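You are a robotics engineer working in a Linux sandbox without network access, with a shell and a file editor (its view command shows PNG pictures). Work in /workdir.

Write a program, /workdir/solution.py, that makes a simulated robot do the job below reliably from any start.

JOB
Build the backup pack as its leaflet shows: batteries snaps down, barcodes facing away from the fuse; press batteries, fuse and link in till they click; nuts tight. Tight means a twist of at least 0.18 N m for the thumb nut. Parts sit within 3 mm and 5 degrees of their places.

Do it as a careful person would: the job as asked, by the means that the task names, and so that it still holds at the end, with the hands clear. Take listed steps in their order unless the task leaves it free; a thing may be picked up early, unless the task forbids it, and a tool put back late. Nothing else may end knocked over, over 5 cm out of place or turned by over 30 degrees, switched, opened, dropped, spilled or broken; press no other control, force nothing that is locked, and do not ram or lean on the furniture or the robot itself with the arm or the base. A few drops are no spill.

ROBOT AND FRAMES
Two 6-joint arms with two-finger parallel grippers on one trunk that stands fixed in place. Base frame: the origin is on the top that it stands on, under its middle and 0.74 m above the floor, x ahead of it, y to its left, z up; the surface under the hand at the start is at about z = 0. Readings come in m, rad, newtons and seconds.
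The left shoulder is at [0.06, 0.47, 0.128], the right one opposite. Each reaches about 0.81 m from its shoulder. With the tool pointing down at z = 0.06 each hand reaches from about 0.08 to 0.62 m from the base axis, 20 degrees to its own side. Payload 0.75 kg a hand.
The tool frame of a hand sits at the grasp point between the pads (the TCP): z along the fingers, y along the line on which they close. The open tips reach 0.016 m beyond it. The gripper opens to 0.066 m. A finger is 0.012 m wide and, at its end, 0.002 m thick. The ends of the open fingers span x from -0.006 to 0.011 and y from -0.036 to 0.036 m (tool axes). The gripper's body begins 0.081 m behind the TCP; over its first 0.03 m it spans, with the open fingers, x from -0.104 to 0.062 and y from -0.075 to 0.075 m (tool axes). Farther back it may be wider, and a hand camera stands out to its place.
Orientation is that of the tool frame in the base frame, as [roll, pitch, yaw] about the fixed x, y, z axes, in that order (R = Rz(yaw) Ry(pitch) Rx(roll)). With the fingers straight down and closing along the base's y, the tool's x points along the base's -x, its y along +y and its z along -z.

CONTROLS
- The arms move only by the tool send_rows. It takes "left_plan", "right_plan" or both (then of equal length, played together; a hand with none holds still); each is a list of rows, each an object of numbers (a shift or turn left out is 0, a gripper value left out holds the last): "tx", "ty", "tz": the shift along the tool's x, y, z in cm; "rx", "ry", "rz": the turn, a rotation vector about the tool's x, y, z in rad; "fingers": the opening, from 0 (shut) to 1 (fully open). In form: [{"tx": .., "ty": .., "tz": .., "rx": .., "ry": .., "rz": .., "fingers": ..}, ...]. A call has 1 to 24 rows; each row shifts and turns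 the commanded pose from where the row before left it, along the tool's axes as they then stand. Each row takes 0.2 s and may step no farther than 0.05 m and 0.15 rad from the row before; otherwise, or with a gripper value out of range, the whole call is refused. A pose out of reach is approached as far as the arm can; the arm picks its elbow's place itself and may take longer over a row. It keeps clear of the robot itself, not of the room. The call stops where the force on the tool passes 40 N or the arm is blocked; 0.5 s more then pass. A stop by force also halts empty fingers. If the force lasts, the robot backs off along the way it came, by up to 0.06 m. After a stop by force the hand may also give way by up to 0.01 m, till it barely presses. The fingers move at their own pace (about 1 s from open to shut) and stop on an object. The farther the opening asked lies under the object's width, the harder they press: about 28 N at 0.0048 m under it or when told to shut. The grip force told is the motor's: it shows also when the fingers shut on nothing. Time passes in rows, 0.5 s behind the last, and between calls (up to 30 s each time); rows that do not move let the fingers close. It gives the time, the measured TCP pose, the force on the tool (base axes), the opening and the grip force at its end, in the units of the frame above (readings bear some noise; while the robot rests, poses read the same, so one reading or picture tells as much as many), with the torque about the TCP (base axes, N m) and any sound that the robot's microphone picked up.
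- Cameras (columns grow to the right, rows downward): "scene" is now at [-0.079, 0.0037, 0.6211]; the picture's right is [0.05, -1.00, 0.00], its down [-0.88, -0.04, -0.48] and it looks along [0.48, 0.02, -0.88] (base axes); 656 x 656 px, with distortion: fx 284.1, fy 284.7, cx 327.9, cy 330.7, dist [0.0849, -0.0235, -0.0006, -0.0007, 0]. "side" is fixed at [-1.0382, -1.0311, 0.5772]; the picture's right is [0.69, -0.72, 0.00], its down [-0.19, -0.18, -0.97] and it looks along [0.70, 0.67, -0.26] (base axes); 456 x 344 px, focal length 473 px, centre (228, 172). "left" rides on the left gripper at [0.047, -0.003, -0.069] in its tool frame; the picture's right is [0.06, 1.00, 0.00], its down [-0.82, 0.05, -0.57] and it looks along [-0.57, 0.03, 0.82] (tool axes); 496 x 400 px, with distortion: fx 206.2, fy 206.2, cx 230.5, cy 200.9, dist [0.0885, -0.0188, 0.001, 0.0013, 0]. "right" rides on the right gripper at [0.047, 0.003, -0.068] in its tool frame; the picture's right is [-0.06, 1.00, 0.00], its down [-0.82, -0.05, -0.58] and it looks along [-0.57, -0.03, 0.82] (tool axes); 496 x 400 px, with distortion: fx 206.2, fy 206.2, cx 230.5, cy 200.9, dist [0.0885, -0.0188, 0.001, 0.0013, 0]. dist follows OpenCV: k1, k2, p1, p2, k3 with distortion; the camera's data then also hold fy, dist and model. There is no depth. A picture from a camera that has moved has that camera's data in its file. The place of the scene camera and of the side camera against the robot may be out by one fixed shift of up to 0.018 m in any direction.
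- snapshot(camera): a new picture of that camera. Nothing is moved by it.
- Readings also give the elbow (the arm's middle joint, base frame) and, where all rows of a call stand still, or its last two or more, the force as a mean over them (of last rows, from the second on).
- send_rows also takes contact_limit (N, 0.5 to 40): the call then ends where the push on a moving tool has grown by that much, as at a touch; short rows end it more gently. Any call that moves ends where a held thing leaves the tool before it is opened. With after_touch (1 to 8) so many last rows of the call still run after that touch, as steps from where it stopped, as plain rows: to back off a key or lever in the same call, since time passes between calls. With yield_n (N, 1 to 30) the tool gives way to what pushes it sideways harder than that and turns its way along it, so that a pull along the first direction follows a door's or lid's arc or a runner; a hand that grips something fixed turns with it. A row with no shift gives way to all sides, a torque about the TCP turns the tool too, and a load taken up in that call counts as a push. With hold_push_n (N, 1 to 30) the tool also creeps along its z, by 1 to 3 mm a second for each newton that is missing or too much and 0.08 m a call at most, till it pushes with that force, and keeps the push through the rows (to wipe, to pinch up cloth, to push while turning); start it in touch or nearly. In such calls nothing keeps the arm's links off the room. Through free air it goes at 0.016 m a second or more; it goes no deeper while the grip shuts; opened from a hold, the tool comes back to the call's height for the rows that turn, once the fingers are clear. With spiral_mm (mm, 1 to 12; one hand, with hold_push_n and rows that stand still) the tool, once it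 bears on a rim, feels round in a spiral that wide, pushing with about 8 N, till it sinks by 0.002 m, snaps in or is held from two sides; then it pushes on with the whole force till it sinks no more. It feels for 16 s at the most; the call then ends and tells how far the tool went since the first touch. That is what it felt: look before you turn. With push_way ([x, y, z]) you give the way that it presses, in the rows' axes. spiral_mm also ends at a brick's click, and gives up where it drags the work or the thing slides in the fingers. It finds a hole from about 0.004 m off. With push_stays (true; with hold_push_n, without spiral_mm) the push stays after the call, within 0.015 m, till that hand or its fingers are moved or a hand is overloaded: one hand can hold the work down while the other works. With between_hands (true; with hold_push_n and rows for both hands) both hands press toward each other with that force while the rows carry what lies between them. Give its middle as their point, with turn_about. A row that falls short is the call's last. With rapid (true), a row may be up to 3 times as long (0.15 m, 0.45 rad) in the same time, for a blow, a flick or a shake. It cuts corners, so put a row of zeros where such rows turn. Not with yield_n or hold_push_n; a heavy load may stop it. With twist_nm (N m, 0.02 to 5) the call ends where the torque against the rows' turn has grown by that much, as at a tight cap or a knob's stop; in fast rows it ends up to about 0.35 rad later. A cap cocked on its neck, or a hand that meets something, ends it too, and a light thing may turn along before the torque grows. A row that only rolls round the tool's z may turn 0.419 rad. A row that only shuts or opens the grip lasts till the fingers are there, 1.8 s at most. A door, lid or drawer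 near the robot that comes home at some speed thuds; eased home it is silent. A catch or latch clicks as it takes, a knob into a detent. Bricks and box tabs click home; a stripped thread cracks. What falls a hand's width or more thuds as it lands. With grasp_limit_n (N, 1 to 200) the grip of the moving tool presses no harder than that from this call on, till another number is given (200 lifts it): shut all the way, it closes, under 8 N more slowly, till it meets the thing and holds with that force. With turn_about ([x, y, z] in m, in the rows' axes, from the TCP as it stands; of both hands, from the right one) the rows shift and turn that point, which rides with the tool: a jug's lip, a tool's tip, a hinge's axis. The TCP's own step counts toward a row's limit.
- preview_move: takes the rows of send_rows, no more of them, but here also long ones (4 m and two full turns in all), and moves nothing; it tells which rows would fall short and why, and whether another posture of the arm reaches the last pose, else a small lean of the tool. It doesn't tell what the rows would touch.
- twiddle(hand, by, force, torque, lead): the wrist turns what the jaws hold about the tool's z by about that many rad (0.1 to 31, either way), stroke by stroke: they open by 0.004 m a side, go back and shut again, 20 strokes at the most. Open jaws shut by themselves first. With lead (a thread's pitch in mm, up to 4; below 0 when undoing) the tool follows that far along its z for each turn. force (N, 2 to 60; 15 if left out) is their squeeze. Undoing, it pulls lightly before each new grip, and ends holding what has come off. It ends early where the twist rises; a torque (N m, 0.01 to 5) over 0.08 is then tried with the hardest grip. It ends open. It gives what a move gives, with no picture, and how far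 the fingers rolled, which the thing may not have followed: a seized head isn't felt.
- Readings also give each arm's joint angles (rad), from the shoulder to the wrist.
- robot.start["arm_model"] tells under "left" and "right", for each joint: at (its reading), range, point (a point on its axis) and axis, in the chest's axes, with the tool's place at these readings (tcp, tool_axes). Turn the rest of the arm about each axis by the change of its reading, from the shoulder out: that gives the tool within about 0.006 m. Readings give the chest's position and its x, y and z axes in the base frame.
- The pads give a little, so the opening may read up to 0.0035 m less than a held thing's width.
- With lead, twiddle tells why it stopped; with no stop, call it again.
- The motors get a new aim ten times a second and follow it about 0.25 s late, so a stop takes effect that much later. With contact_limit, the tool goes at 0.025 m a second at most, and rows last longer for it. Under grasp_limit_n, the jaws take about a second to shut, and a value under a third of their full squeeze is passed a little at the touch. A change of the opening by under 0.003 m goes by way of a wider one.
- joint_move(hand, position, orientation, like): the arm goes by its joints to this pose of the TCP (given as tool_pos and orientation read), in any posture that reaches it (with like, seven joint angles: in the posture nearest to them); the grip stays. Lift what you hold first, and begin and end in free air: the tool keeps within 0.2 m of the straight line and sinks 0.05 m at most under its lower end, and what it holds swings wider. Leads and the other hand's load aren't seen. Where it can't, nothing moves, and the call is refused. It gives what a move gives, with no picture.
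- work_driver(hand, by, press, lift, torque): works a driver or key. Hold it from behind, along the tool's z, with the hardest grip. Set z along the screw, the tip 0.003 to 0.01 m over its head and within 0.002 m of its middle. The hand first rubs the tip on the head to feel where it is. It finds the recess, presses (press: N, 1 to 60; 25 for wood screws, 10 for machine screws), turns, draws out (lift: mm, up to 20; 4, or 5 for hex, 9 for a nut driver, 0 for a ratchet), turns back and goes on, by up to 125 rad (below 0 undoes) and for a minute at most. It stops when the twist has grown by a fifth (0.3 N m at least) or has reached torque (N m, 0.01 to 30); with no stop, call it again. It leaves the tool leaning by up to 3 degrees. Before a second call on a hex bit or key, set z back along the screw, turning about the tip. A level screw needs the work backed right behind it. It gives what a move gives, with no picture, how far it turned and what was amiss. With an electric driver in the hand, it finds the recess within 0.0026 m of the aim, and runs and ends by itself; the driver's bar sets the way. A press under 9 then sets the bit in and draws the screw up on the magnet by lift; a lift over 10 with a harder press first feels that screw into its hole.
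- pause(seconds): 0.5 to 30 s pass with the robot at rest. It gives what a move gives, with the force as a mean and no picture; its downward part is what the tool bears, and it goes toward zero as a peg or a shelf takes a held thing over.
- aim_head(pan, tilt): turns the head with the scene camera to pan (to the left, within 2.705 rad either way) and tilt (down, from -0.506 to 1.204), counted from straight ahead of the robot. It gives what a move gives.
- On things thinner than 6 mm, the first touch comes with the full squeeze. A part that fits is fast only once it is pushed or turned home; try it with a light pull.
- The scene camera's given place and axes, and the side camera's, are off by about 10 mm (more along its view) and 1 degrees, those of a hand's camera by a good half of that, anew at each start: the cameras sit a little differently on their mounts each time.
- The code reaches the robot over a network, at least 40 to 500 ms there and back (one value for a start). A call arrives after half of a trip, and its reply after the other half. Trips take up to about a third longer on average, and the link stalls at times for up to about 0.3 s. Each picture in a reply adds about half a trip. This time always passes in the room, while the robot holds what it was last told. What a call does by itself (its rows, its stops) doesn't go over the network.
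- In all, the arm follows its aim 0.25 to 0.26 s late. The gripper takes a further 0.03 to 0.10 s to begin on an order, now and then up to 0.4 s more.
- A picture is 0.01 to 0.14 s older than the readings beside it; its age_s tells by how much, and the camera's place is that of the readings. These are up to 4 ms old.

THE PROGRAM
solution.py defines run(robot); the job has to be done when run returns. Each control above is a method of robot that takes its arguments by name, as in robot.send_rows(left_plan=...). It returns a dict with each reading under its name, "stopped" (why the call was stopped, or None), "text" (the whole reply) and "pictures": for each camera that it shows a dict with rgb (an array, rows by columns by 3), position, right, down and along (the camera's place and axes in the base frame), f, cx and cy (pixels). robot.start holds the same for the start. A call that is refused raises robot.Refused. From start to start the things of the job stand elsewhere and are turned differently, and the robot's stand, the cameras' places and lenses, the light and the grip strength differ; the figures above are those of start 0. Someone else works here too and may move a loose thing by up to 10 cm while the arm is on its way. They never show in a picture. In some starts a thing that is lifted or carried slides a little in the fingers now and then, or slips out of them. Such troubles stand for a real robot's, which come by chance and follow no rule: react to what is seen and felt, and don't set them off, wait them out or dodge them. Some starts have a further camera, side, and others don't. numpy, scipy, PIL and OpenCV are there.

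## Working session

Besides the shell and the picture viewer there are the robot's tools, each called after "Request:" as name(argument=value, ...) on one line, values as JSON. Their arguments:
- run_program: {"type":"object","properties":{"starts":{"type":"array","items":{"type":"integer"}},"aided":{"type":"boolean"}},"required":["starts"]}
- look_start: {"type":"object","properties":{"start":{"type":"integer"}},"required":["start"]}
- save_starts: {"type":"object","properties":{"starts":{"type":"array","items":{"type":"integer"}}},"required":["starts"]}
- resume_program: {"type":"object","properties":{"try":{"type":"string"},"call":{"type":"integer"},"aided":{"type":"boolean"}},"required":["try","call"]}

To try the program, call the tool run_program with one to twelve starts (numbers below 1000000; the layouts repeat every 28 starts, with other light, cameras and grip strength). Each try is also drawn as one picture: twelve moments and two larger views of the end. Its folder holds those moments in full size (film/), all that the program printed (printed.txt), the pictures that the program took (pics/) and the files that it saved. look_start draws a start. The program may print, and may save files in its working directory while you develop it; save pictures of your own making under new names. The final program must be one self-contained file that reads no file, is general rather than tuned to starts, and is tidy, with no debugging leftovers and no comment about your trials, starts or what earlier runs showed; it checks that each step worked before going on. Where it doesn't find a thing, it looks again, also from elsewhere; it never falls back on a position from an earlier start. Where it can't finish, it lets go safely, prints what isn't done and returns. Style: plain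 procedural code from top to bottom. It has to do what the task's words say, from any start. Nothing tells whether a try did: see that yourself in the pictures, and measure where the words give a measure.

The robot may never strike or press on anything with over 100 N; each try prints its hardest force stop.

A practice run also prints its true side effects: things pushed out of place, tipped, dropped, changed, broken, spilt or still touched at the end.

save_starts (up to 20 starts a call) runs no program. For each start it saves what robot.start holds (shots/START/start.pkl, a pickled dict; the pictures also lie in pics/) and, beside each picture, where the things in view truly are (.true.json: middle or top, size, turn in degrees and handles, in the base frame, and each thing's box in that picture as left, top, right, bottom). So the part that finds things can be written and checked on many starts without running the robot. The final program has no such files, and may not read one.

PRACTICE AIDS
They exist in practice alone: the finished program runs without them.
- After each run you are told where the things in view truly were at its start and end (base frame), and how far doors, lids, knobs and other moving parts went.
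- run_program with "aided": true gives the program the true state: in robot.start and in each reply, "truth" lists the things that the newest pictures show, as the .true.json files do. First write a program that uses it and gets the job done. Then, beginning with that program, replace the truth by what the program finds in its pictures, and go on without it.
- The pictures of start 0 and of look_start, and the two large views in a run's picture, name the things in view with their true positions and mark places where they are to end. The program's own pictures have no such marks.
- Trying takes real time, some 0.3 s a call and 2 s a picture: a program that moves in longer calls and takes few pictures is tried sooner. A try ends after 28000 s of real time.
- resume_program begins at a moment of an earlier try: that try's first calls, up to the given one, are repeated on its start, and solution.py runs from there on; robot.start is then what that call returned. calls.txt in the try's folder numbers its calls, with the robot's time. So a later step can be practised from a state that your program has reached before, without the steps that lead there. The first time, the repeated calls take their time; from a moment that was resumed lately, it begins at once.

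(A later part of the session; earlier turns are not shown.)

```bash
cd /workdir; cat src/d_vision.py src/e_fingers.py src/f_loose.py
```

```text
# ---------------------------------------------------------------- fitting outlines to pictures

# For each colour, the mix of red, green and blue in which it stands out from its surroundings.
CHANNELS = {'dark': (-0.33, -0.34, -0.33), 'light': (0.33, 0.34, 0.33), 'teal': (-1.6, 0.8, 0.8),
            'yellow': (0.7, 0.4, -1.1), 'bore': (-0.7, -0.4, 1.1), 'red': (1.3, -0.9, -0.4)}
# The step in that mix that counts as a full edge.
CONTRAST = {'dark': 0.26, 'light': 0.18, 'teal': 0.16, 'yellow': 0.22, 'bore': 0.18, 'red': 0.22}
BRIGHT_COLOURS = ('teal', 'yellow', 'red')


def view_of(picture, width=None):
    """A picture made ready for fitting: grey is made neutral and of brightness one."""
    rgb = picture['rgb'].astype(np.float32)
    pixels = rgb[::4, ::4].reshape(-1, 3)
    light = pixels.mean(1)
    grey = (np.ptp(pixels, axis=1) < 0.25 * light) & (light > 0.6 * np.percentile(light, 80))
    rgb = rgb / np.maximum(np.median(pixels[grey] if grey.sum() > 50 else pixels, axis=0), 1)
    smooth = cv2.GaussianBlur(rgb, (0, 0), 0.7)
    camera = np.eye(4)
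    camera[:3] = np.c_[picture['right'], picture['down'], picture['along'], picture['position']]
    camera[:3, :3] = Rotation.from_matrix(camera[:3, :3]).as_matrix()
    return dict(rgb=rgb, camera=camera, width=width, held=[], hidden=np.zeros(rgb.shape[:2], np.uint8),
                focal=np.array([picture['f'], picture.get('fy', picture['f'])]),
                centre=np.array([picture['cx'], picture['cy']]) - 0.5,
                dist=np.array(picture.get('dist', np.zeros(5)), float),
                channels={name: smooth @ np.float32(mix) for name, mix in CHANNELS.items()})


def project(view, points):
    """Pixels of points given in the camera's axes."""
    depth = np.maximum(points[..., 2], 0.003)
    x, y = points[..., 0] / depth, points[..., 1] / depth
    k1, k2, p1, p2, k3 = view['dist']
    r2 = np.minimum(x * x + y * y, 3.0)
    scale = 1 + r2 * (k1 + r2 * (k2 + r2 * k3))
    u = x * scale + 2 * p1 * x * y + p2 * (r2 + 2 * x * x)
    v = y * scale + 2 * p2 * x * y + p1 * (r2 + 2 * y * y)
    return np.stack([u, v], -1) * view['focal'] + view['centre']


def pixels_of(view, T, points):
    """Pixels of points given in the frame T."""
    return project(view, carry(inv(view['camera']) @ T, points))


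def rays_of(view, pixels):
    """The directions in which pixels look."""
    pixels = np.array(pixels, float).reshape(-1, 2)
    rays = np.c_[(pixels - view['centre']) / view['focal'], np.ones(len(pixels))]
    for _ in range(12):
        rays[:, :2] += 0.8 * (pixels - project(view, rays)) / view['focal']
    return unit(rays) @ view['camera'][:3, :3].T


def sample(image, pixels):
    pixels = pixels.astype(np.float32)
    flat = pixels.reshape(len(pixels), -1, 2)
    values = cv2.remap(image, flat[..., 0], flat[..., 1], cv2.INTER_LINEAR, borderMode=cv2.BORDER_REPLICATE)
    return values.reshape(pixels.shape[:-1] + image.shape[2:])


def in_sight(view, pixels, margin=3):
    rows, columns = view['hidden'].shape
    u, v = np.round(pixels).astype(int).T
    inside = (u >= margin) & (u < columns - margin) & (v >= margin) & (v < rows - margin)
    return inside & (view['hidden'][v.clip(0, rows - 1), u.clip(0, columns - 1)] == 0)


def outline(view, T, solids, others=(), spacing=3.0):
    """Points on the visible outline of the solids, whose frame lies at T. `others` only hide or back them."""
    seen = inv(view['camera']) @ T
    eye = inv(seen)[:3, 3]
    pixel = 1 / view['focal'][0]
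    pieces = []
    for k, solid in enumerate(solids):
        if solid['colour'] not in CHANNELS:
            continue
        front = solid['normals'] @ eye > solid['offsets'] - solid['edge']
        edges = solid['edges'][front[solid['edges'][:, 2]] != front[solid['edges'][:, 3]]]
        a, b = solid['points'][edges[:, 0]], solid['points'][edges[:, 1]]
        length = np.linalg.norm(b - a, axis=1) / np.linalg.norm((a + b) / 2 - eye, axis=1)
        counts = np.maximum(1, np.round(length / pixel / spacing)).astype(int)
        which = np.repeat(np.arange(len(edges)), counts)
        share = (np.arange(len(which)) - np.repeat(np.cumsum(counts) - counts, counts) + 0.5) / counts[which]
        points = a[which] + share[:, None] * (b - a)[which]
        along = unit(b - a)[which]
        out = unit(np.cross(along, points - eye))
        out *= np.sign(np.sum(out * (points - solid['middle']), 1))[:, None]
        pieces.append((points + solid['edge'] * out, along, out, np.full(len(which), k)))
    points, along, out, owner = (np.concatenate(p) for p in zip(*pieces))
    keep = in_sight(view, pixels_of(view, T, points)) & (carry(seen, points)[:, 2] > 0.02)
    points, along, out, owner = (v[keep] for v in (points, along, out, owner))
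    others = list(others) + view['held']
    colours = np.array([solid['colour'] for solid in solids + others])
    far = np.linalg.norm(points - eye, axis=1)
    rays = np.concatenate([unit(points + aside * pixel * far[:, None] * out - eye) for aside in (-0.3, -2.5, 3.0)])
    depths = np.c_[ray_depths(solids, eye, rays), ray_depths(others, view['camera'][:3, 3], rays @ T[:3, :3].T)]
    depths[np.arange(len(rays)), np.tile(owner, 3)] = np.inf
    on, inside, outside = np.split(depths, 3)
    behind = np.where(np.isfinite(outside.min(1)), colours[outside.argmin(1)], 'table')
    own = colours[owner]
    keep = ((on.min(1) > far - 0.7 * MM) & (inside.min(1) > far - 4 * MM)
            & (outside.min(1) > far - 4 * MM - 6 * pixel * far) & (behind != own)
            & ~(np.isin(own, ('dark', 'light')) & np.isin(behind, BRIGHT_COLOURS + ('held',))))
    return dict(points=points[keep], along=along[keep], out=out[keep], colour=own[keep])


def in_picture(view, T, marks):
    """Pixels of outline points, and the outward normals there."""
    pixels = pixels_of(view, T, marks['points'])
    along = unit(pixels_of(view, T, marks['points'] + 1e-4 * marks['along']) - pixels)
    out = pixels_of(view, T, marks['points'] + 1e-4 * marks['out']) - pixels
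    return pixels, unit(out - along * np.sum(out * along, 1, keepdims=True))


def find_edges(view, pixels, normals, colours, reach):
    """Along each normal: the way to the nearest strong edge of the right kind, and its strength."""
    steps = np.arange(-reach - 1.5, reach + 1.51, 0.5)
    along = normals[:, ::-1] * [1, -1]
    grid = (pixels[:, None, None] + steps[None, :, None, None] * normals[:, None, None]
            + np.array([-1.2, 0, 1.2])[None, None, :, None] * along[:, None, None])
    profile = np.zeros(grid.shape[:2])
    for colour in set(colours):
        profile[colours == colour] = sample(view['channels'][colour], grid[colours == colour]).mean(2)
    fall = profile[:, :-4] - profile[:, 4:]
    steps = steps[3:-3]
    left, middle, right = fall[:, :-2], fall[:, 1:-1], fall[:, 2:]
    peaks = np.where((middle >= left) & (middle > right), middle, 0)
    best = np.argmax(peaks * np.exp(-0.5 * (steps / max(reach, 2.5)) ** 2), 1)
    i = np.arange(len(pixels)), best
    fine = 0.5 * (left[i] - right[i]) / np.minimum(left[i] - 2 * middle[i] + right[i], -1e-6)
    return steps[best] + 0.5 * np.clip(fine, -1, 1), peaks[i]


def edge_equations(view, T, marks, reach):
    """Linear equations for the small move of a frame that lays its outline on the picture's edges."""
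    pixels, normals = in_picture(view, T, marks)
    miss, strength = find_edges(view, pixels, normals, marks['colour'], reach)
    slope = np.stack([np.sum((pixels_of(view, T, marks['points'] + 1e-5 * axis) - pixels) * normals, 1) / 1e-5
                      for axis in np.eye(3)], 1)
    trust = np.clip(strength / [CONTRAST[colour] for colour in marks['colour']] - 0.1, 0, 1)
    return np.c_[slope, np.cross(marks['points'], slope)], miss, trust


def solve_step(J, miss, trust, reach, pull, sigma):
    """A robust least-squares step, drawn toward `pull` with the standard deviations `sigma`."""
    step = np.zeros(J.shape[1])
    prior = np.diag(1 / np.asarray(sigma) ** 2)
    for soft in (0.6, 0.35, 0.25):
        weight = trust / (1 + ((miss - J @ step) / (soft * reach)) ** 2) ** 2 / (0.5 * reach + 0.5) ** 2
        normal = J.T @ (J * weight[:, None]) + prior
        step = np.linalg.solve(normal, J.T @ (weight * miss) + prior @ pull)
    return step


def fit(views, T, solids, sigma, others=(), reaches=(8, 5, 3, 2, 2), expected=None):
    """Refines T, the pose of the solids, from one or more views.

    Blur makes a whole outline look a little larger or smaller; that is fitted along with the pose.
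    Returns the pose, the share of the outline that lies on an edge, and the number of such points.
    """
    expected = T if expected is None else expected
    for reach in reaches:
        outlines = [(view, outline(view, T, solids, others)) for view in views]
        equations = [edge_equations(view, T, marks, reach) for view, marks in outlines if len(marks['points']) >= 8]
        if not equations:
            return T, 0.0, 0
        J, miss, trust = (np.concatenate(e) for e in zip(*equations))
        J = np.c_[J, np.ones(len(J))]
        step = solve_step(J, miss, trust, reach, np.r_[gap(T, expected), 0], np.r_[sigma, 0.3])
        T = T @ pose(step[:3], step[3:6])
    good = trust / (1 + ((miss - J @ step) / 1.1) ** 4)
    return T, good.mean(), int(good.sum())


def fit_near(view, T, solids, sigma, others=()):
    """Like fit, but from several starts round T, so that it does not settle on the wrong edges."""
    starts = [np.zeros(3)] + [side * axis * 2 * sigma[:3] for axis in np.eye(3) for side in (1, -1)]
    fits = [fit([view], T @ pose(start), solids, sigma, others, expected=T) for start in starts]
    return max(fits, key=lambda f: f[1] - 0.002 * np.sum((gap(T, f[0]) / sigma) ** 2))


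def search(view, T, solids, sigma, others=(), radius=0.025, yaws=(-6, 0, 6), tries=4):
    """Like fit, from a rough guess: the outline is first slid and turned in its own plane."""
    stride = 2.5 * np.linalg.norm((T - view['camera'])[:3, 3]) / view['focal'][0]
    steps = np.arange(-radius, radius + stride / 2, stride)
    shifts = np.stack(np.meshgrid(steps, steps, [0.0]), -1)[:, :, 0] @ T[:3, :3].T
    seen_shifts = (shifts @ view['camera'][:3, :3]).astype(np.float32)
    slopes = {}
    candidates = []
    for yaw in yaws:
        turned = T @ at(yaw=yaw)
        marks = outline(view, turned, solids, others, spacing=5)
        if len(marks['points']) < 8:
            continue
        normals = in_picture(view, turned, marks)[1]
        points = carry(inv(view['camera']) @ turned, marks['points']).astype(np.float32)
        score = np.zeros(shifts.shape[:2], np.float32)
        for colour in set(marks['colour']):
            if colour not in slopes:
                soft = cv2.GaussianBlur(view['channels'][colour], (0, 0), 1.5)
                slope = np.dstack(np.gradient(soft)[::-1]) * (view['hidden'] == 0)[..., None]
                slopes[colour] = slope / (np.linalg.norm(slope, axis=2, keepdims=True) + 0.2 * CONTRAST[colour])
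                slopes[colour][[0, -1]] = slopes[colour][:, [0, -1]] = 0
            own = marks['colour'] == colour
            found = sample(slopes[colour], project(view, points[own, None, None] + seen_shifts))
            score -= np.einsum('nijk,nk->ij', found, normals[own]) / len(points)
        for row, column in np.argwhere(score == cv2.dilate(score, np.ones((5, 5)))):
            candidates.append((score[row, column], pose(shifts[row, column]) @ turned))
    candidates.sort(key=lambda c: -c[0])
    fits = [fit([view], start, solids, sigma, others, reaches=(8, 6, 4, 3, 2, 2)) for _, start in candidates[:tries]]
    return max(fits, key=lambda f: f[1] ** 2 * np.sqrt(f[2]), default=(T, 0.0, 0))


# ---------------------------------------------------------------- the fingers in the hand's pictures

# Outline edges of a finger in the tool's axes (mm, y counted from its pad), and the side that is free.
FINGER_EDGES = [((-2.6, 0.1, 13.6), (-23.1, 5.8, -43.2), (-1, 0, 0), 40),
                ((8.4, 2.7, 14.2), (15.9, 18.6, -22.6), (1, 0, 1), 40),
                ((0.2, -0.1, 16.0), (6.1, -0.05, 16.0), (0, 0, 1), 10)]
FINGER_SHADES = [[(-1.7, 0, 16), (8, 0, 16), (8, 1.9, 16), (17.4, 21.8, -30), (10, 25, -52), (-26, 6.6, -51)],
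                 [(14.8, 2, -17), (14.8, 100, -17), (-26, 75, -51), (-26, 6.6, -51)]]


def finger_points(points, width, side):
    return (np.array(points, float) * MM + [0, width / 2, 0]) * [1, side, 1]


def finger_marks(width):
    parts = []
    for side in (1, -1):
        for a, b, out, count in FINGER_EDGES:
            a, b = finger_points([a, b], width, side)
            parts.append((np.linspace(a, b, count), np.tile(unit(b - a), (count, 1)), np.tile(out, (count, 1))))
    points, along, out = (np.concatenate(p) for p in zip(*parts))
    return dict(points=points, along=along, out=out.astype(float), colour=np.full(len(points), 'dark'))


def fit_mount(views, given):
    """The camera's true pose in the tool's axes, from the fingers' outlines, and the share that fits."""
    views = [dict(view, camera=np.eye(4)) for view in views]
    best = (given, 0.0)
    for guess in [(0, 0, 0), (6, 0, 0), (-6, 0, 0), (0, 6, 0), (0, -6, 0)]:
        for depth in (0, 10, -10):
            T = inv(given @ at(guess[0], guess[1], depth))
            for reach in (25, 18, 12, 8, 5, 3, 2, 2):
                equations = []
                for view in views:
                    marks = finger_marks(view['width'])
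                    J, miss, trust = edge_equations(view, T, marks, reach)
                    equations.append((J, miss, trust * in_sight(view, in_picture(view, T, marks)[0])))
                J, miss, trust = (np.concatenate(e) for e in zip(*equations))
                step = solve_step(J, miss, trust, reach, gap(T, inv(given)), spread(6, 4, 6, 0.4, 0.4, 0.4))
                T = T @ pose(step[:3], step[3:])
            share = np.mean((np.abs(miss) < 1) & (trust > 0.05))
            if share > best[1]:
                best = (inv(T), share)
            if share > 0.9:
                return best
    return best


def hide_fingers(view, mount):
    for side in (1, -1):
        for shade in FINGER_SHADES:
            corners = finger_points(shade, view['width'], side)
            rim = np.concatenate([np.linspace(a, b, 12) for a, b in zip(corners, np.roll(corners, -1, 0))])
            pixels = project(view, carry(inv(mount), rim))
            cv2.fillPoly(view['hidden'], [np.round(pixels.clip(-3000, 3000)).astype(np.int32)], 1)
    view['hidden'] = cv2.dilate(view['hidden'], cv2.getStructuringElement(cv2.MORPH_ELLIPSE, (7, 7)))



# ---------------------------------------------------------------- parts that may lie any way round

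ORIENTATIONS = Rotation.random(3000, random_state=0).as_matrix()
COMPASS = np.array([(np.cos(angle), np.sin(angle)) for angle in np.arange(16) * np.pi / 8])
# How strong each colour is on a part, against the brightness there.
FULL_TINGE = {'teal': 0.25, 'yellow': 0.4, 'red': 0.4}


def tinge(view, colour):
    """How much each pixel is of a colour, from 0 to 1."""
    light = view['channels']['light']
    if colour == 'dark':
        return np.clip((0.85 - light) / 0.4, 0, 1)
    return np.clip(view['channels'][colour] / (light + 0.15) / FULL_TINGE[colour] - 0.1, 0, 1)


def first_hits(view, rays, solids):
    """For each ray the number of the first solid that it meets (-1 for none), and the way to it."""
    depths = np.c_[ray_depths(solids, view['camera'][:3, 3], rays), np.full(len(rays), 9.0)]
    first = depths.argmin(1)
    return np.where(first < len(solids), first, -1), depths.min(1)


def patches(view, kind, others):
    """Patches of a part's colour and size that no known thing accounts for: their rims' rays, and their places."""
    solid = PARTS[kind][0]
    eye = view['camera'][:3, 3]
    mask = ((tinge(view, solid['colour']) > 0.45) & (view['hidden'] == 0)).astype(np.uint8)
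    if len(rows) == 0:
        return []
    rays = rays_of(view, np.c_[columns, rows])
    first, far = first_hits(view, rays, others)
    colours = np.array([other['colour'] for other in others] + ['table'])[first]
    known = (colours == solid['colour']) | ((colours == 'print') & (eye[2] + far * rays[:, 2] > 0.035))
    explained = np.zeros_like(mask)
    explained[rows[known], columns[known]] = 1
    small = np.ones((3, 3))
    mask = cv2.morphologyEx(mask, cv2.MORPH_CLOSE, small) & ~cv2.dilate(explained, small)
    mask = cv2.morphologyEx(mask, cv2.MORPH_OPEN, small)
    count, labels = cv2.connectedComponents(cv2.dilate(mask, small, iterations=2 if view['width'] else 1))
    found = []
    for label in range(1, count):
        rim = rays_of(view, cv2.convexHull(cv2.findNonZero(mask * (labels == label))))
        middle = unit(rim.max(0) + rim.min(0))
        if middle[2] < -0.3:
            far = (0.025 - eye[2]) / middle[2]
            if 0.3 < far * np.linalg.norm(rim - middle, axis=1).max() / solid['radius'] < 1.9:
                found.append((rim, eye + far * middle))
    return found


def likely_poses(kind, rims, eyes, spot, count=10):
    """Poses of a part, unlike each other, whose hulls best fill the rims seen from some eyes."""
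    solids = [solid for solid in PARTS[kind][:2] if solid['colour'] == PARTS[kind][0]['colour']]
    points = np.concatenate([solid['points'][::3 if kind in ROUND else 1] for solid in solids])
    middle = solids[0]['middle']
    turned = (points - middle) @ ORIENTATIONS.transpose(0, 2, 1)
    places = np.tile(spot, (len(ORIENTATIONS), 1))
    for _ in range(4):
        slopes, misses = [], []
        for rim, eye in zip(rims, eyes):
            axis = unit(rim.mean(0))
            across = unit(np.cross(axis, (0.6, 0.8, 0)))
            sides = COMPASS @ [across, np.cross(axis, across)]
            far = (places.mean(0) - eye) @ axis
            ways = turned + places[:, None] - eye
            hull = (ways @ sides.T / (ways @ axis)[..., None]).max(1) + solids[0]['edge'] / far
            misses.append(far * ((rim @ sides.T / (rim @ axis)[:, None]).max(0) - hull))
            slopes.append(sides)
        slopes, misses = np.concatenate(slopes), np.concatenate(misses, 1)
        steps = misses @ slopes @ np.linalg.inv(slopes.T @ slopes + 0.05 * np.eye(3))
        places += steps
    misses -= steps @ slopes.T
    badness = np.sum(np.where(misses > 0, 1, 0.4) * misses ** 2, 1)
    shapes, poses = [], []
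    for k in np.argsort(badness)[:400]:
        shape = np.cov(turned[k].T) / np.sum(np.var(points, 0))
        if len(poses) < count and all(np.linalg.norm(shape - other) > 0.12 for other in shapes):
            T = pose(places[k] - ORIENTATIONS[k] @ middle)
            T[:3, :3] = ORIENTATIONS[k]
            shapes.append(shape)
            poses.append(T)
    return poses


def colour_match(views, T, kind, others):
    """How well a part at T accounts for the colours in the pictures there, from 0 to 1."""
    solids = placed(T, PARTS[kind])
    both, either = 0.0, 1e-6
    for view in views:
        corners = pixels_of(view, np.eye(4), np.concatenate([solid['points'] for solid in solids]))
        (u0, v0), (u1, v1) = np.clip([corners.min(0) - 6, corners.max(0) + 7], 0, view['hidden'].shape[::-1]).astype(int)
        pixels = np.mgrid[u0:u1, v0:v1].reshape(2, -1).T
        pixels = pixels[in_sight(view, pixels)]
        every = solids + others + view['held']
        first = first_hits(view, rays_of(view, pixels), every)[0]
        colours = np.array([solid['colour'] for solid in every] + ['table'])[first]
        own = (first >= 0) & (first < len(solids))
        for colour in {solid['colour'] for solid in solids} & set(BRIGHT_COLOURS):
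            counts = (own & (colours != 'bore')) | ~np.isin(colours, (colour, 'bore', 'held'))
            seen, expected = tinge(view, colour)[pixels[counts, 1], pixels[counts, 0]], (colours == colour)[counts]
            both += np.sum(seen * expected)
            either += np.sum(np.maximum(seen, expected))
    return both / either


def flips(kind, T):
    """The poses in which a part fills the same room as at T."""
    middle = pose(PARTS[kind][0]['middle'])
    turns = [np.eye(4), about(0, np.pi)] + ([about(1, np.pi), about(2, np.pi)] if kind == 'battery' else [])
    return [T @ middle @ turn @ inv(middle) for turn in turns]


def locate(views, kind, others, spot):
    """The pose of a loose part near a spot, from several views, or None."""
    rims, eyes = [], []
    for view in views:
        near = [(np.linalg.norm(place - spot), rim) for rim, place in patches(view, kind, others)]
        distance, rim = min(near, key=lambda p: p[0], default=(1, None))
        if distance < 0.05:
            rims.append(rim)
            eyes.append(view['camera'][:3, 3])
    if not rims:
        return None
    solids = placed(inv(MIDDLES[kind]), PARTS[kind])
    rated = [(0, 0, T) for T in likely_poses(kind, rims, eyes, spot)]
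    for keep in (10, 3):
        starts, rated = [T for *_, pose_ in rated[:keep] for T in flips(kind, pose_)[:2 if keep > 3 else 4]], []
        for start in starts:
            T, share, _ = fit(views, start @ MIDDLES[kind], solids, spread(6, 6, 6, 15, 15, 15), others, (8, 6, 4, 3, 2, 2))
            T = T @ inv(MIDDLES[kind])
            rated.append((share, colour_match(views, T, kind, others) if kind != 'plate' else share, T))
        rated.sort(key=lambda r: -r[0] - 1.5 * r[1])
    share, match, T = rated[0]
    log('locate', kind, len(rims), [(round(float(a), 2), round(float(b), 2), int(np.arccos(c[2, 2]) / DEG)) for a, b, c in rated[:8]], view=views[0], T=T, solids=PARTS[kind], others=others)
    return T if share > 0.4 and match > 0.45 and 0 < (T @ MIDDLES[kind])[2, 3] < 0.11 else None
```

```bash
cd /workdir; cat src/g_arm.py src/h_look.py
```

```text
# ---------------------------------------------------------------- the arms' reach

UPPER_ARM = np.array([0.05955, 0.3])
FOREARM = 0.3
WRIST_TO_TOOL = 0.1997
EASY_REACH = 0.594
JOINT_RANGES = np.array([(-2.6, 2.6), (-1.8, 1.2), (0.05, 3.09), (-2.6, 2.6), (0.3, 2.18), (-2.95, 2.95)])
FULL_OPENING = 0.066
SIDE = {'right': 1, 'left': -1}
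# Upright cylinders round the robot's own body that its hands keep out of: x, y, radius and height.
BODY = [(0.065, 0.47, 0.112, 0.09), (0.065, 0.47, 0.05, 0.135), (0.065, -0.47, 0.112, 0.09),
        (0.065, -0.47, 0.05, 0.135), (-0.025, 0, 0.079, 0.055), (-0.025, 0, 0.03, 1.0)]
# Sections of a finger in the tool's axes (mm): z, its back and front in x, and its thickness.
FINGER_SECTIONS = [(16, -2.6, 8.4, 2), (10, -5, 10, 4.5), (3, -7.5, 11.5, 7.5), (-5, -10, 13, 10.5),
                   (-13, -13, 15, 14), (-22, -16, 17, 18), (-35, -20, 28, 23), (-52, -26, 20, 25)]
FINGER_POINTS = np.array([(x, y, z) for z, back, front, thick in FINGER_SECTIONS
                          for x in (back, (back + front) / 2, front) for y in (0, thick)]) * MM
# The rail, the bracket, the camera and the wrist.
PALM_POINTS = np.array([(x, y, z) for x in (-35, 35) for y in (-75, -38, 0, 38, 75) for z in (-81, -111)]
                       + [(x, y, z) for x in (-104, -70) for y in (-22, 22) for z in (-81, -111)]
                       + [(x, y, -57) for x in (45, 60) for y in (-10, 10)]
                       + [(x, y, z) for x, y in 45 * COMPASS[::2] for z in (-150, -200)]) * MM
# The tool's axes in a thing's frame: fingers down, closing along x, the camera on the robot's side.
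DOWN = np.array([[0, -1, 0, 0], [-1, 0, 0, 0], [0, 0, -1, 0], [0, 0, 0, 1.0]])
FINGERTIPS = at(3, 0, 16)
PADS = at(3, 0, 8)


def hand_at(x, y, z, yaw=0.0, lean=0.0):
    """The tool's pose with the fingertips at a place (mm); it leans away from its camera's side."""
    return at(x, y, z, yaw) @ DOWN @ about(1, lean * DEG) @ inv(FINGERTIPS)


def hand_points(T, opening):
    """Points on the hand's surface, for a tool pose or a stack of them."""
    finger = FINGER_POINTS + np.multiply.outer(opening, [[0, 0.5, 0]])
    return np.concatenate([carry(T, finger), carry(T, finger * [1, -1, 1]), carry(T, PALM_POINTS)], -2)


def shoulder(hand):
    return np.array([0.06, -0.47 * SIDE[hand], 0.128])


def forward(hand, q):
    side = SIDE[hand]
    return (pose(shoulder(hand)) @ about(2, side * q[0]) @ about(1, q[1])
            @ pose((UPPER_ARM[0], 0, UPPER_ARM[1])) @ about(1, q[2] - np.pi / 2) @ pose((FOREARM, 0, 0))
            @ about(0, side * q[3]) @ about(1, q[4]) @ pose((WRIST_TO_TOOL, 0, 0))
            @ about(0, side * q[5]) @ about(1, np.pi / 2))


def wrist_of(hand, T):
    """The way from the shoulder to the wrist."""
    return T[..., :3, 3] - WRIST_TO_TOOL * T[..., :3, 2] - shoulder(hand)


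def inverse(hand, T):
    """Joint angles for a tool pose or a stack of them; an arm that can't reach comes out stretched."""
    side = SIDE[hand]
    x, y, z = wrist_of(hand, T).T
    upper, kink = np.linalg.norm(UPPER_ARM), np.arctan2(*UPPER_ARM)
    bend = np.arccos(np.clip((x * x + y * y + z * z - upper ** 2 - FOREARM ** 2) / (2 * upper * FOREARM), -1, 1))
    lean = np.arctan2(np.hypot(x, y), z) - np.arctan2(FOREARM * np.sin(bend), upper + FOREARM * np.cos(bend))
    swing = np.arctan2(y, x)
    forearm = Rotation.from_euler('ZY', np.stack([swing, lean + bend - np.pi / 2], -1)).inv().as_matrix()
    M = forearm @ T[..., :3, :3] @ about(1, -np.pi / 2)[:3, :3]
    return np.stack([side * swing, lean - kink, bend + kink, side * np.arctan2(M[..., 1, 0], -M[..., 2, 0]),
                     np.arccos(np.clip(M[..., 0, 0], -1, 1)), side * np.arctan2(M[..., 0, 1], M[..., 0, 2])], -1)


def leeway(hand, T):
    """How far (m) each of a stack of poses is from the robot's body and from the end of the arm's reach."""
    q = inverse(hand, T)
    reach = np.minimum(EASY_REACH - np.linalg.norm(wrist_of(hand, T), axis=1),
                       0.15 * np.minimum(q - JOINT_RANGES[:, 0], JOINT_RANGES[:, 1] - q).min(1))
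    margins = [np.where(reach > 0, reach, reach - 0.01)]
    points = hand_points(T, FULL_OPENING)
    for x, y, radius, height in BODY:
        aside = np.hypot(points[..., 0] - x, points[..., 1] - y) - radius
        margins.append(np.maximum(aside, points[..., 2] - height).min(1))
    return np.min(margins, 0)


# ---------------------------------------------------------------- moving the arms

# How far each joint gives under a torque (rad per N m).
GIVE = np.array([0, 1 / 300, 1 / 800, 0, 0, 0])


class Trouble(Exception):
    """A step that could not be done."""


def new_arm(robot, hand):
    arm = dict(robot=robot, hand=hand, learned=np.zeros((6, 2)), doubt=np.tile(np.eye(2) * 0.002 ** 2, (6, 1, 1)),
               fix=dict(shift=np.zeros(3), skew=np.eye(3)), fixes=[], held=None, heard='', parked=False)
    take_reading(arm, robot.start)
    lose_aim(arm)
    return arm


def take_reading(arm, reply):
    hand = arm['hand']
    arm['read'] = pose(reply[hand + '_tool_pos'])
    arm['read'][:3, :3] = Rotation.from_euler('xyz', reply[hand + '_orientation']).as_matrix()
    arm['joints'] = inverse(hand, arm['read'])
    arm['posture'] = list(reply[hand + '_joint angles'])
    arm['width'] = reply[hand + '_grip_width']
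    arm['heard'] += str(reply.get('heard') or '')
    log_reply(arm, reply)


def as_true(fix, read):
    """Where the tool truly is at a reading. A fix holds the error that the hand's camera found."""
    T = read.copy()
    T[..., :3, 3] += fix['shift']
    T[..., :3, :3] = fix['skew'] @ read[..., :3, :3]
    return T


def as_read(fix, T):
    return as_true(dict(shift=-fix['shift'], skew=fix['skew'].T), T)


def tool(arm):
    return as_true(arm['fix'], arm['read'])


def bands(arm, q):
    """Each joint's sag under the arm's weight, and half the width of its dead band (rad)."""
    droop = 0.052 * np.hypot(*wrist_of(arm['hand'], forward(arm['hand'], q))[:2]) - 0.0045
    sag = np.array([0, droop, 0.0085, 0, 0.0005, 0])
    slack = np.array([0.005, 0.0035 + 0.38 * abs(droop), 0.0075, 0.0015, 0.001, 0.0045])
    return sag + arm['learned'][:, 0], np.maximum(slack + arm['learned'][:, 1], 0)


def learn_bands(arm, before, way):
    """Refines each joint's sag and dead band from where it came to rest (a small Kalman filter)."""
    sag, slack = bands(arm, arm['joints'])
    surprise = arm['joints'] - inverse(arm['hand'], arm['aim']) - sag + way * slack
    moved = arm['joints'] - before
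    for j in range(6):
        arm['doubt'][j] += np.eye(2) * (0.0003 ** 2 + (0.003 * np.linalg.norm(moved[:3])) ** 2)
        if moved[j] * way[j] > 0.002:
            H = np.array([1, -way[j]])
            gain = arm['doubt'][j] @ H / (H @ arm['doubt'][j] @ H + 0.0022 ** 2)
            arm['learned'][j] += gain * np.clip(surprise[j], -0.006, 0.006)
            arm['doubt'][j] -= np.outer(gain, H @ arm['doubt'][j])


def lose_aim(arm):
    """After a call that set the arm's aim by itself, takes it to be where the arm rests."""
    arm['aim'] = forward(arm['hand'], arm['joints'] - bands(arm, arm['joints'])[0])
    arm['aim known'] = False


def check_hold(arm):
    part = arm['held']
    if part and abs(arm['width'] - part['width']) > 0.003:
        arm['held'] = None
        part.update(on=None, near=tool(arm)[:3, 3])
        raise Trouble(f"the {part['kind']} has slipped out of the fingers")


def regain_aim(arm):
    """In free air, gives the arm an aim that is known exactly."""
    lose_aim(arm)
    try:
        take_reading(arm, arm['robot'].joint_move(
            hand=arm['hand'], position=arm['aim'][:3, 3].tolist(), like=arm['posture'],
            orientation=Rotation.from_matrix(arm['aim'][:3, :3]).as_euler('xyz').tolist()))
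    except arm['robot'].Refused:
        return
    arm['aim known'] = True
    check_hold(arm)


def send(arm, rows, **options):
    """Plays rows. Returns whether all of them ran."""
    for first in range(0, len(rows), 24):
        reply = arm['robot'].send_rows(**{arm['hand'] + '_plan': rows[first:first + 24]}, **options)
        take_reading(arm, reply)
        cut_short = reply['stopped'] or 'short by' in reply['text'] or 'out of reach' in reply['text']
        if cut_short:
            lose_aim(arm)
        check_hold(arm)
        if cut_short:
            return False
    return True


def rows_through(arm, aims):
    """Rows that lead the arm's aim through these poses."""
    rows = []
    for aim in aims:
        while True:
            step = gap(arm['aim'], aim)
            size = max(np.linalg.norm(step[:3]) / 0.048, np.linalg.norm(step[3:]) / 0.145, 1.0)
            step /= size
            rows.append(dict(zip(('tx', 'ty', 'tz', 'rx', 'ry', 'rz'), (step * [100, 100, 100, 1, 1, 1]).tolist())))
            arm['aim'] = arm['aim'] @ pose(step[:3], step[3:])
            if size == 1.0:
                break
    return rows


def line_through(arm, goals, stride):
    """Readings along straight lines through true poses, about `stride` apart. The wrist rolls the way it can."""
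    hand, start, line = arm['hand'], arm['read'], []
    for goal in as_read(arm['fix'], np.array(goals)):
        roll = SIDE[hand] * inverse(hand, np.array([start, goal]))[:, 5]
        A, B = start @ about(2, -roll[0]), goal @ about(2, -roll[1])
        way = gap(A, B)
        turn = np.linalg.norm(way[3:] + [0, 0, roll[1] - roll[0]])
        count = int(max(np.linalg.norm(way[:3]) / stride, turn / 0.125)) + 1
        line += [A @ pose(t * way[:3], t * way[3:]) @ about(2, roll[0] + t * (roll[1] - roll[0]))
                 for t in np.arange(1, count + 1) / count]
        start = goal
    return np.array(line)


def move(arm, *goals, stride=0.03, opening=None, push=None):
    """Moves the tool through true poses, leading each joint by its dead band. Returns whether it got there.

    With push (N) the tool is expected to meet something, and ends bearing down with that force.
    """
    hand = arm['hand']
    before = last = arm['joints']
    way = np.zeros(6)
    aims = []
    for q in inverse(hand, line_through(arm, goals, stride)):
        turning = np.abs(q - last) > 0.0008
        way = np.where(turning, np.sign(q - last), way)
        last = np.where(turning, q, last)
        sag, slack = bands(arm, q)
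        aims.append(q - sag + way * slack)
    if push:
        lever = np.array([forward(hand, q)[2, 3] - forward(hand, q + nudge)[2, 3] for nudge in np.eye(6) * 1e-4]) / 1e-4
        count = int(push / 4) + 1
        aims += [aims[-1] + GIVE * lever * push * (k + 1) / count for k in range(count)]
    rows = rows_through(arm, [forward(hand, q) for q in aims + aims[-1:]])
    if opening is not None:
        rows[len(rows) // 3]['fingers'] = min(opening / FULL_OPENING, 1.0)
    arm['parked'] = False
    done = send(arm, rows)
    if done and push is None and arm['aim known']:
        learn_bands(arm, before, way)
    return done


def grip(arm, opening, **options):
    send(arm, [dict(fingers=min(opening / FULL_OPENING, 1.0))], **options)


def roll_to(arm, angle, step, **options):
    """Rolls the tool round its own axis, to an angle of the wrist. Returns whether it got there."""
    turn = angle - SIDE[arm['hand']] * inverse(arm['hand'], arm['aim'])[5]
    count = int(abs(turn) / step) + 1
    arm['aim'] = arm['aim'] @ about(2, turn)
    return send(arm, [dict(rz=turn / count)] * count, **options)


def rest_at(arm, T):
    """Aims the tool so that it bears on nothing when it is on the axis of T."""
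    hand = arm['hand']
    q = inverse(hand, as_read(arm['fix'], T))
    q -= bands(arm, q)[0]
    q[5] = inverse(hand, arm['aim'])[5]
    send(arm, rows_through(arm, [forward(hand, q)]))


def settle(arm, goal, within, stride=0.012):
    """Brings the tool to a pose, to within that much sideways if it can."""
    for _ in range(4):
        move(arm, goal, stride=stride)
        aside, miss = np.linalg.norm((tool(arm) - goal)[:2, 3]), gap(goal, tool(arm))
        log('settle', miss / spread(1, 1, 1, 1, 1, 1))
        if aside < within and abs(miss[5]) < 0.45 * DEG * within / MM:
            return
    if aside > within + 0.002 or np.linalg.norm(miss[3:]) > 3 * DEG:
        raise Trouble(f"the {arm['hand']} hand can't get to its place")


# ---------------------------------------------------------------- what the cameras tell

def place_of(world, part):
    return world[part['on']] @ part['at']


def solids_of(world, stand, but=None):
    """A stand with the parts that are on it, in its own frame."""
    return STANDS[stand] + [solid for part in world['parts'] if part['on'] == stand and part is not but
                            for solid in placed(part['at'], PARTS[part['kind']])]


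def surroundings(world, but=None):
    return [solid for stand in STANDS for solid in placed(world[stand], solids_of(world, stand, but))]


def scene_view(robot):
    return view_of(robot.snapshot(camera='scene')['pictures']['scene'])


def find_stand(view, world, stand, around, radius):
    """A stand's pose from the scene camera, or None."""
    T, share, _ = search(view, around, solids_of(world, stand), spread(30, 30, 15, 0.7, 0.7, 10),
                         radius=radius, yaws=range(-42, 43, 7), tries=6)
    log('stand', stand, share, T[:3, 3] / MM, yaw_of(T) / DEG, view=view, T=T, solids=solids_of(world, stand))
    if share < 0.35:
        return None
    eye = view['camera'][:3, 3]
    return pose((eye + (T[:3, 3] - eye) * eye[2] / (eye[2] - T[2, 3])) * [1, 1, 0], (0, 0, yaw_of(T)))


def calibrate(arm):
    """Finds how the hand's camera sits on its mount."""
    views = []
    for opening in (0.025, FULL_OPENING, 0.035, 0.055, 0.015, 0.045):
        grip(arm, opening)
        views.append(view_of(arm['robot'].snapshot(camera=arm['hand'])['pictures'][arm['hand']], arm['width']))
        if len(views) % 2 == 0:
            arm['mount'], share = fit_mount(views[-2:], inv(arm['read']) @ views[-1]['camera'])
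            log('calibrate', share)
            if share > 0.7:
                return
    raise Trouble(f"the {arm['hand']} camera does not show its fingers")


def align(arm, view):
    """Sets a hand's picture where the hand is now known to be."""
    view['camera'] = tool(arm) @ arm['mount']
    part = arm['held']
    if part:
        view['held'] = [dict(solid, colour='held') for solid in placed(tool(arm) @ part['at'], PARTS[part['kind']])]


def hand_view(arm):
    view = view_of(arm['robot'].snapshot(camera=arm['hand'])['pictures'][arm['hand']], arm['width'])
    hide_fingers(view, arm['mount'])
    align(arm, view)
    return view


def nearest_fix(arm, stand, T):
    """The fix that was taken in the pose most like T, and how unlike that was (m)."""
    ranked = [(np.linalg.norm((fix['tool'] - T)[:3, 3]) + 0.1 * np.linalg.norm(gap(fix['tool'], T)[3:])
               + 0.4 * (fix['stand'] != stand) + 0.0005 * age, fix) for age, fix in enumerate(arm['fixes'][::-1])]
    return min(ranked, key=lambda r: r[0], default=(1.0, arm['fix']))[::-1]


def sight_stand(arm, view, world, stand):
    """Puts the arm's reading right from its picture of a stand. Returns whether the stand was seen."""
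    pivot = world[stand].copy()
    pivot[:3, 3] = tool(arm)[:3, 3]
    solids = placed(inv(pivot) @ world[stand], solids_of(world, stand))
    unlike = nearest_fix(arm, stand, tool(arm))[1]
    T, share, count = pivot, 0.0, 0
    if unlike < 0.4:
        T, share, count = fit_near(view, pivot, solids, spread(2, 2, 1.2, 0.7, 0.7, 0.7) * max(1, unlike / 0.12))
    if share < 0.68:
        found = search(view, pivot, solids, spread(15, 15, 8, 3, 3, 4), radius=0.04)
        if found[1] > share + 0.05 and found[2] > count:
            T, share, count = found
    log('sight', stand, share, count, gap(pivot, T) / spread(1, 1, 1, 1, 1, 1), 'unlike', unlike, view=view, T=T, solids=solids)
    if share < 0.45 or count < 45 or np.linalg.norm(gap(pivot, T)[3:5]) > 10 * DEG:
        return False
    shift = gap(pivot, T)
    if unlike < 0.4 and (np.linalg.norm(shift[:2]) > 0.015 or abs(shift[5]) > 5 * DEG):
        moved = pivot @ pose((shift[0], shift[1], 0), (0, 0, shift[5]))
        world[stand] = moved @ inv(pivot) @ world[stand]
        pivot = moved
    true = pivot @ inv(T) @ tool(arm)
    arm['fix'] = dict(stand=stand, tool=true, shift=(true - arm['read'])[:3, 3],
                      skew=true[:3, :3] @ arm['read'][:3, :3].T)
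    arm['fixes'].append(arm['fix'])
    align(arm, view)
    return True


def sight_part(view, world, part, sigma):
    """Refines the pose of a part that is not held from a hand's picture. Returns whether it was seen."""
    kind, others = part['kind'], surroundings(world, part)
    middle = pose(carry(place_of(world, part), [PARTS[kind][0]['middle']])[0])
    solids = placed(inv(middle) @ place_of(world, part), PARTS[kind])
    T, share, count = fit_near(view, middle, solids, sigma, others)
    seen = T @ inv(middle) @ place_of(world, part)
    match = colour_match([view], seen, kind, others) if kind != 'plate' else share
    log('part', kind, share, count, match, gap(middle, T) / spread(1, 1, 1, 1, 1, 1), view=view, T=T, solids=solids, others=others)
    if share < 0.35 or count < 10 or match < 0.45:
        return False
    part['at'] = inv(world[part['on']]) @ seen
    return True


def sight_held(arm, view):
    """Finds how the part sits between the pads, where it may have slid. Returns whether it was seen."""
    part, pads = arm['held'], tool(arm) @ PADS
    solids = placed(inv(PADS) @ part['at'], PARTS[part['kind']])
    bare = [dict(view, held=[])]
    T, share, count = fit(bare, pads, solids, spread(1, 0.4, 0.3, 0.5, 2, 0.7))
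    if share < 0.6 or np.linalg.norm(gap(pads, T)[:3]) > 0.001:
        sag = unit(-pads[2, :3] * [1, 0, 1])
        for way in (np.array([0, 0, 1]), sag)[:2 if abs(sag[0]) > 0.1 else 1]:
            for slide in (0, 3, 6, 9, 12, 16):
                for tip in (0, 8, -8):
                    start = pads @ pose(way * slide * MM, (0, tip * DEG, 0))
                    found = fit(bare, start, solids, spread(0.5, 0.4, 2, 0.5, 3, 0.7))
                    astray = np.linalg.norm(np.cross(gap(pads, found[0])[:3], way))
                    if found[1] - 30 * astray > share + 0.02 and found[2] > 0.6 * count:
                        T, share, count = found[0], found[1] - 30 * astray, found[2]
    log('held', part['kind'], share, count, gap(pads, T) / spread(1, 1, 1, 1, 1, 1), view=bare[0], T=T, solids=solids)
    if share < 0.4:
        return False
    part['at'] = inv(tool(arm)) @ T @ inv(PADS) @ part['at']
    align(arm, view)
    return True


def faces_camera(camera, T):
    """How squarely a battery's side with the barcode faces a camera (below 0: its other side does)."""
    return unit(carry(inv(T @ at(z=30)), [camera[:3, 3]]))[0, 1]


def barcode_vote(view, T, others):
    """1 where a picture shows that a battery at T has its barcode along y, -1 where it has not, else 0.

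    The barcode's label is black on white, and so is far less teal than the side below it.
    """
    facing, eye = faces_camera(view['camera'], T), view['camera'][:3, 3]
    tints = []
    for low, high in ((31, 37), (19, 25)):
        x, z = np.meshgrid(np.linspace(-7, 7, 15), np.linspace(low, high, 5))
        points = carry(T, np.c_[x.ravel(), np.full(x.size, np.sign(facing) * 8.5), z.ravel()] * MM)
        pixels = pixels_of(view, np.eye(4), points)
        unhidden = first_hits(view, unit(points - eye), others)[1] > np.linalg.norm(points - eye, axis=1)
        pixels = pixels[in_sight(view, pixels) & unhidden]
        if abs(facing) < 0.25 or len(pixels) < 45:
            return 0
        red, green, blue = sample(view['rgb'], pixels).mean(0)
        tints.append(1 - 2 * red / (green + blue))
    log('barcode', facing, np.array(tints), tints[0] / tints[1])
    if tints[1] < 0.1 or 0.25 < tints[0] / tints[1] < 0.45:
        return 0
    return int(np.sign(facing) * np.sign(0.35 - tints[0] / tints[1]))
```

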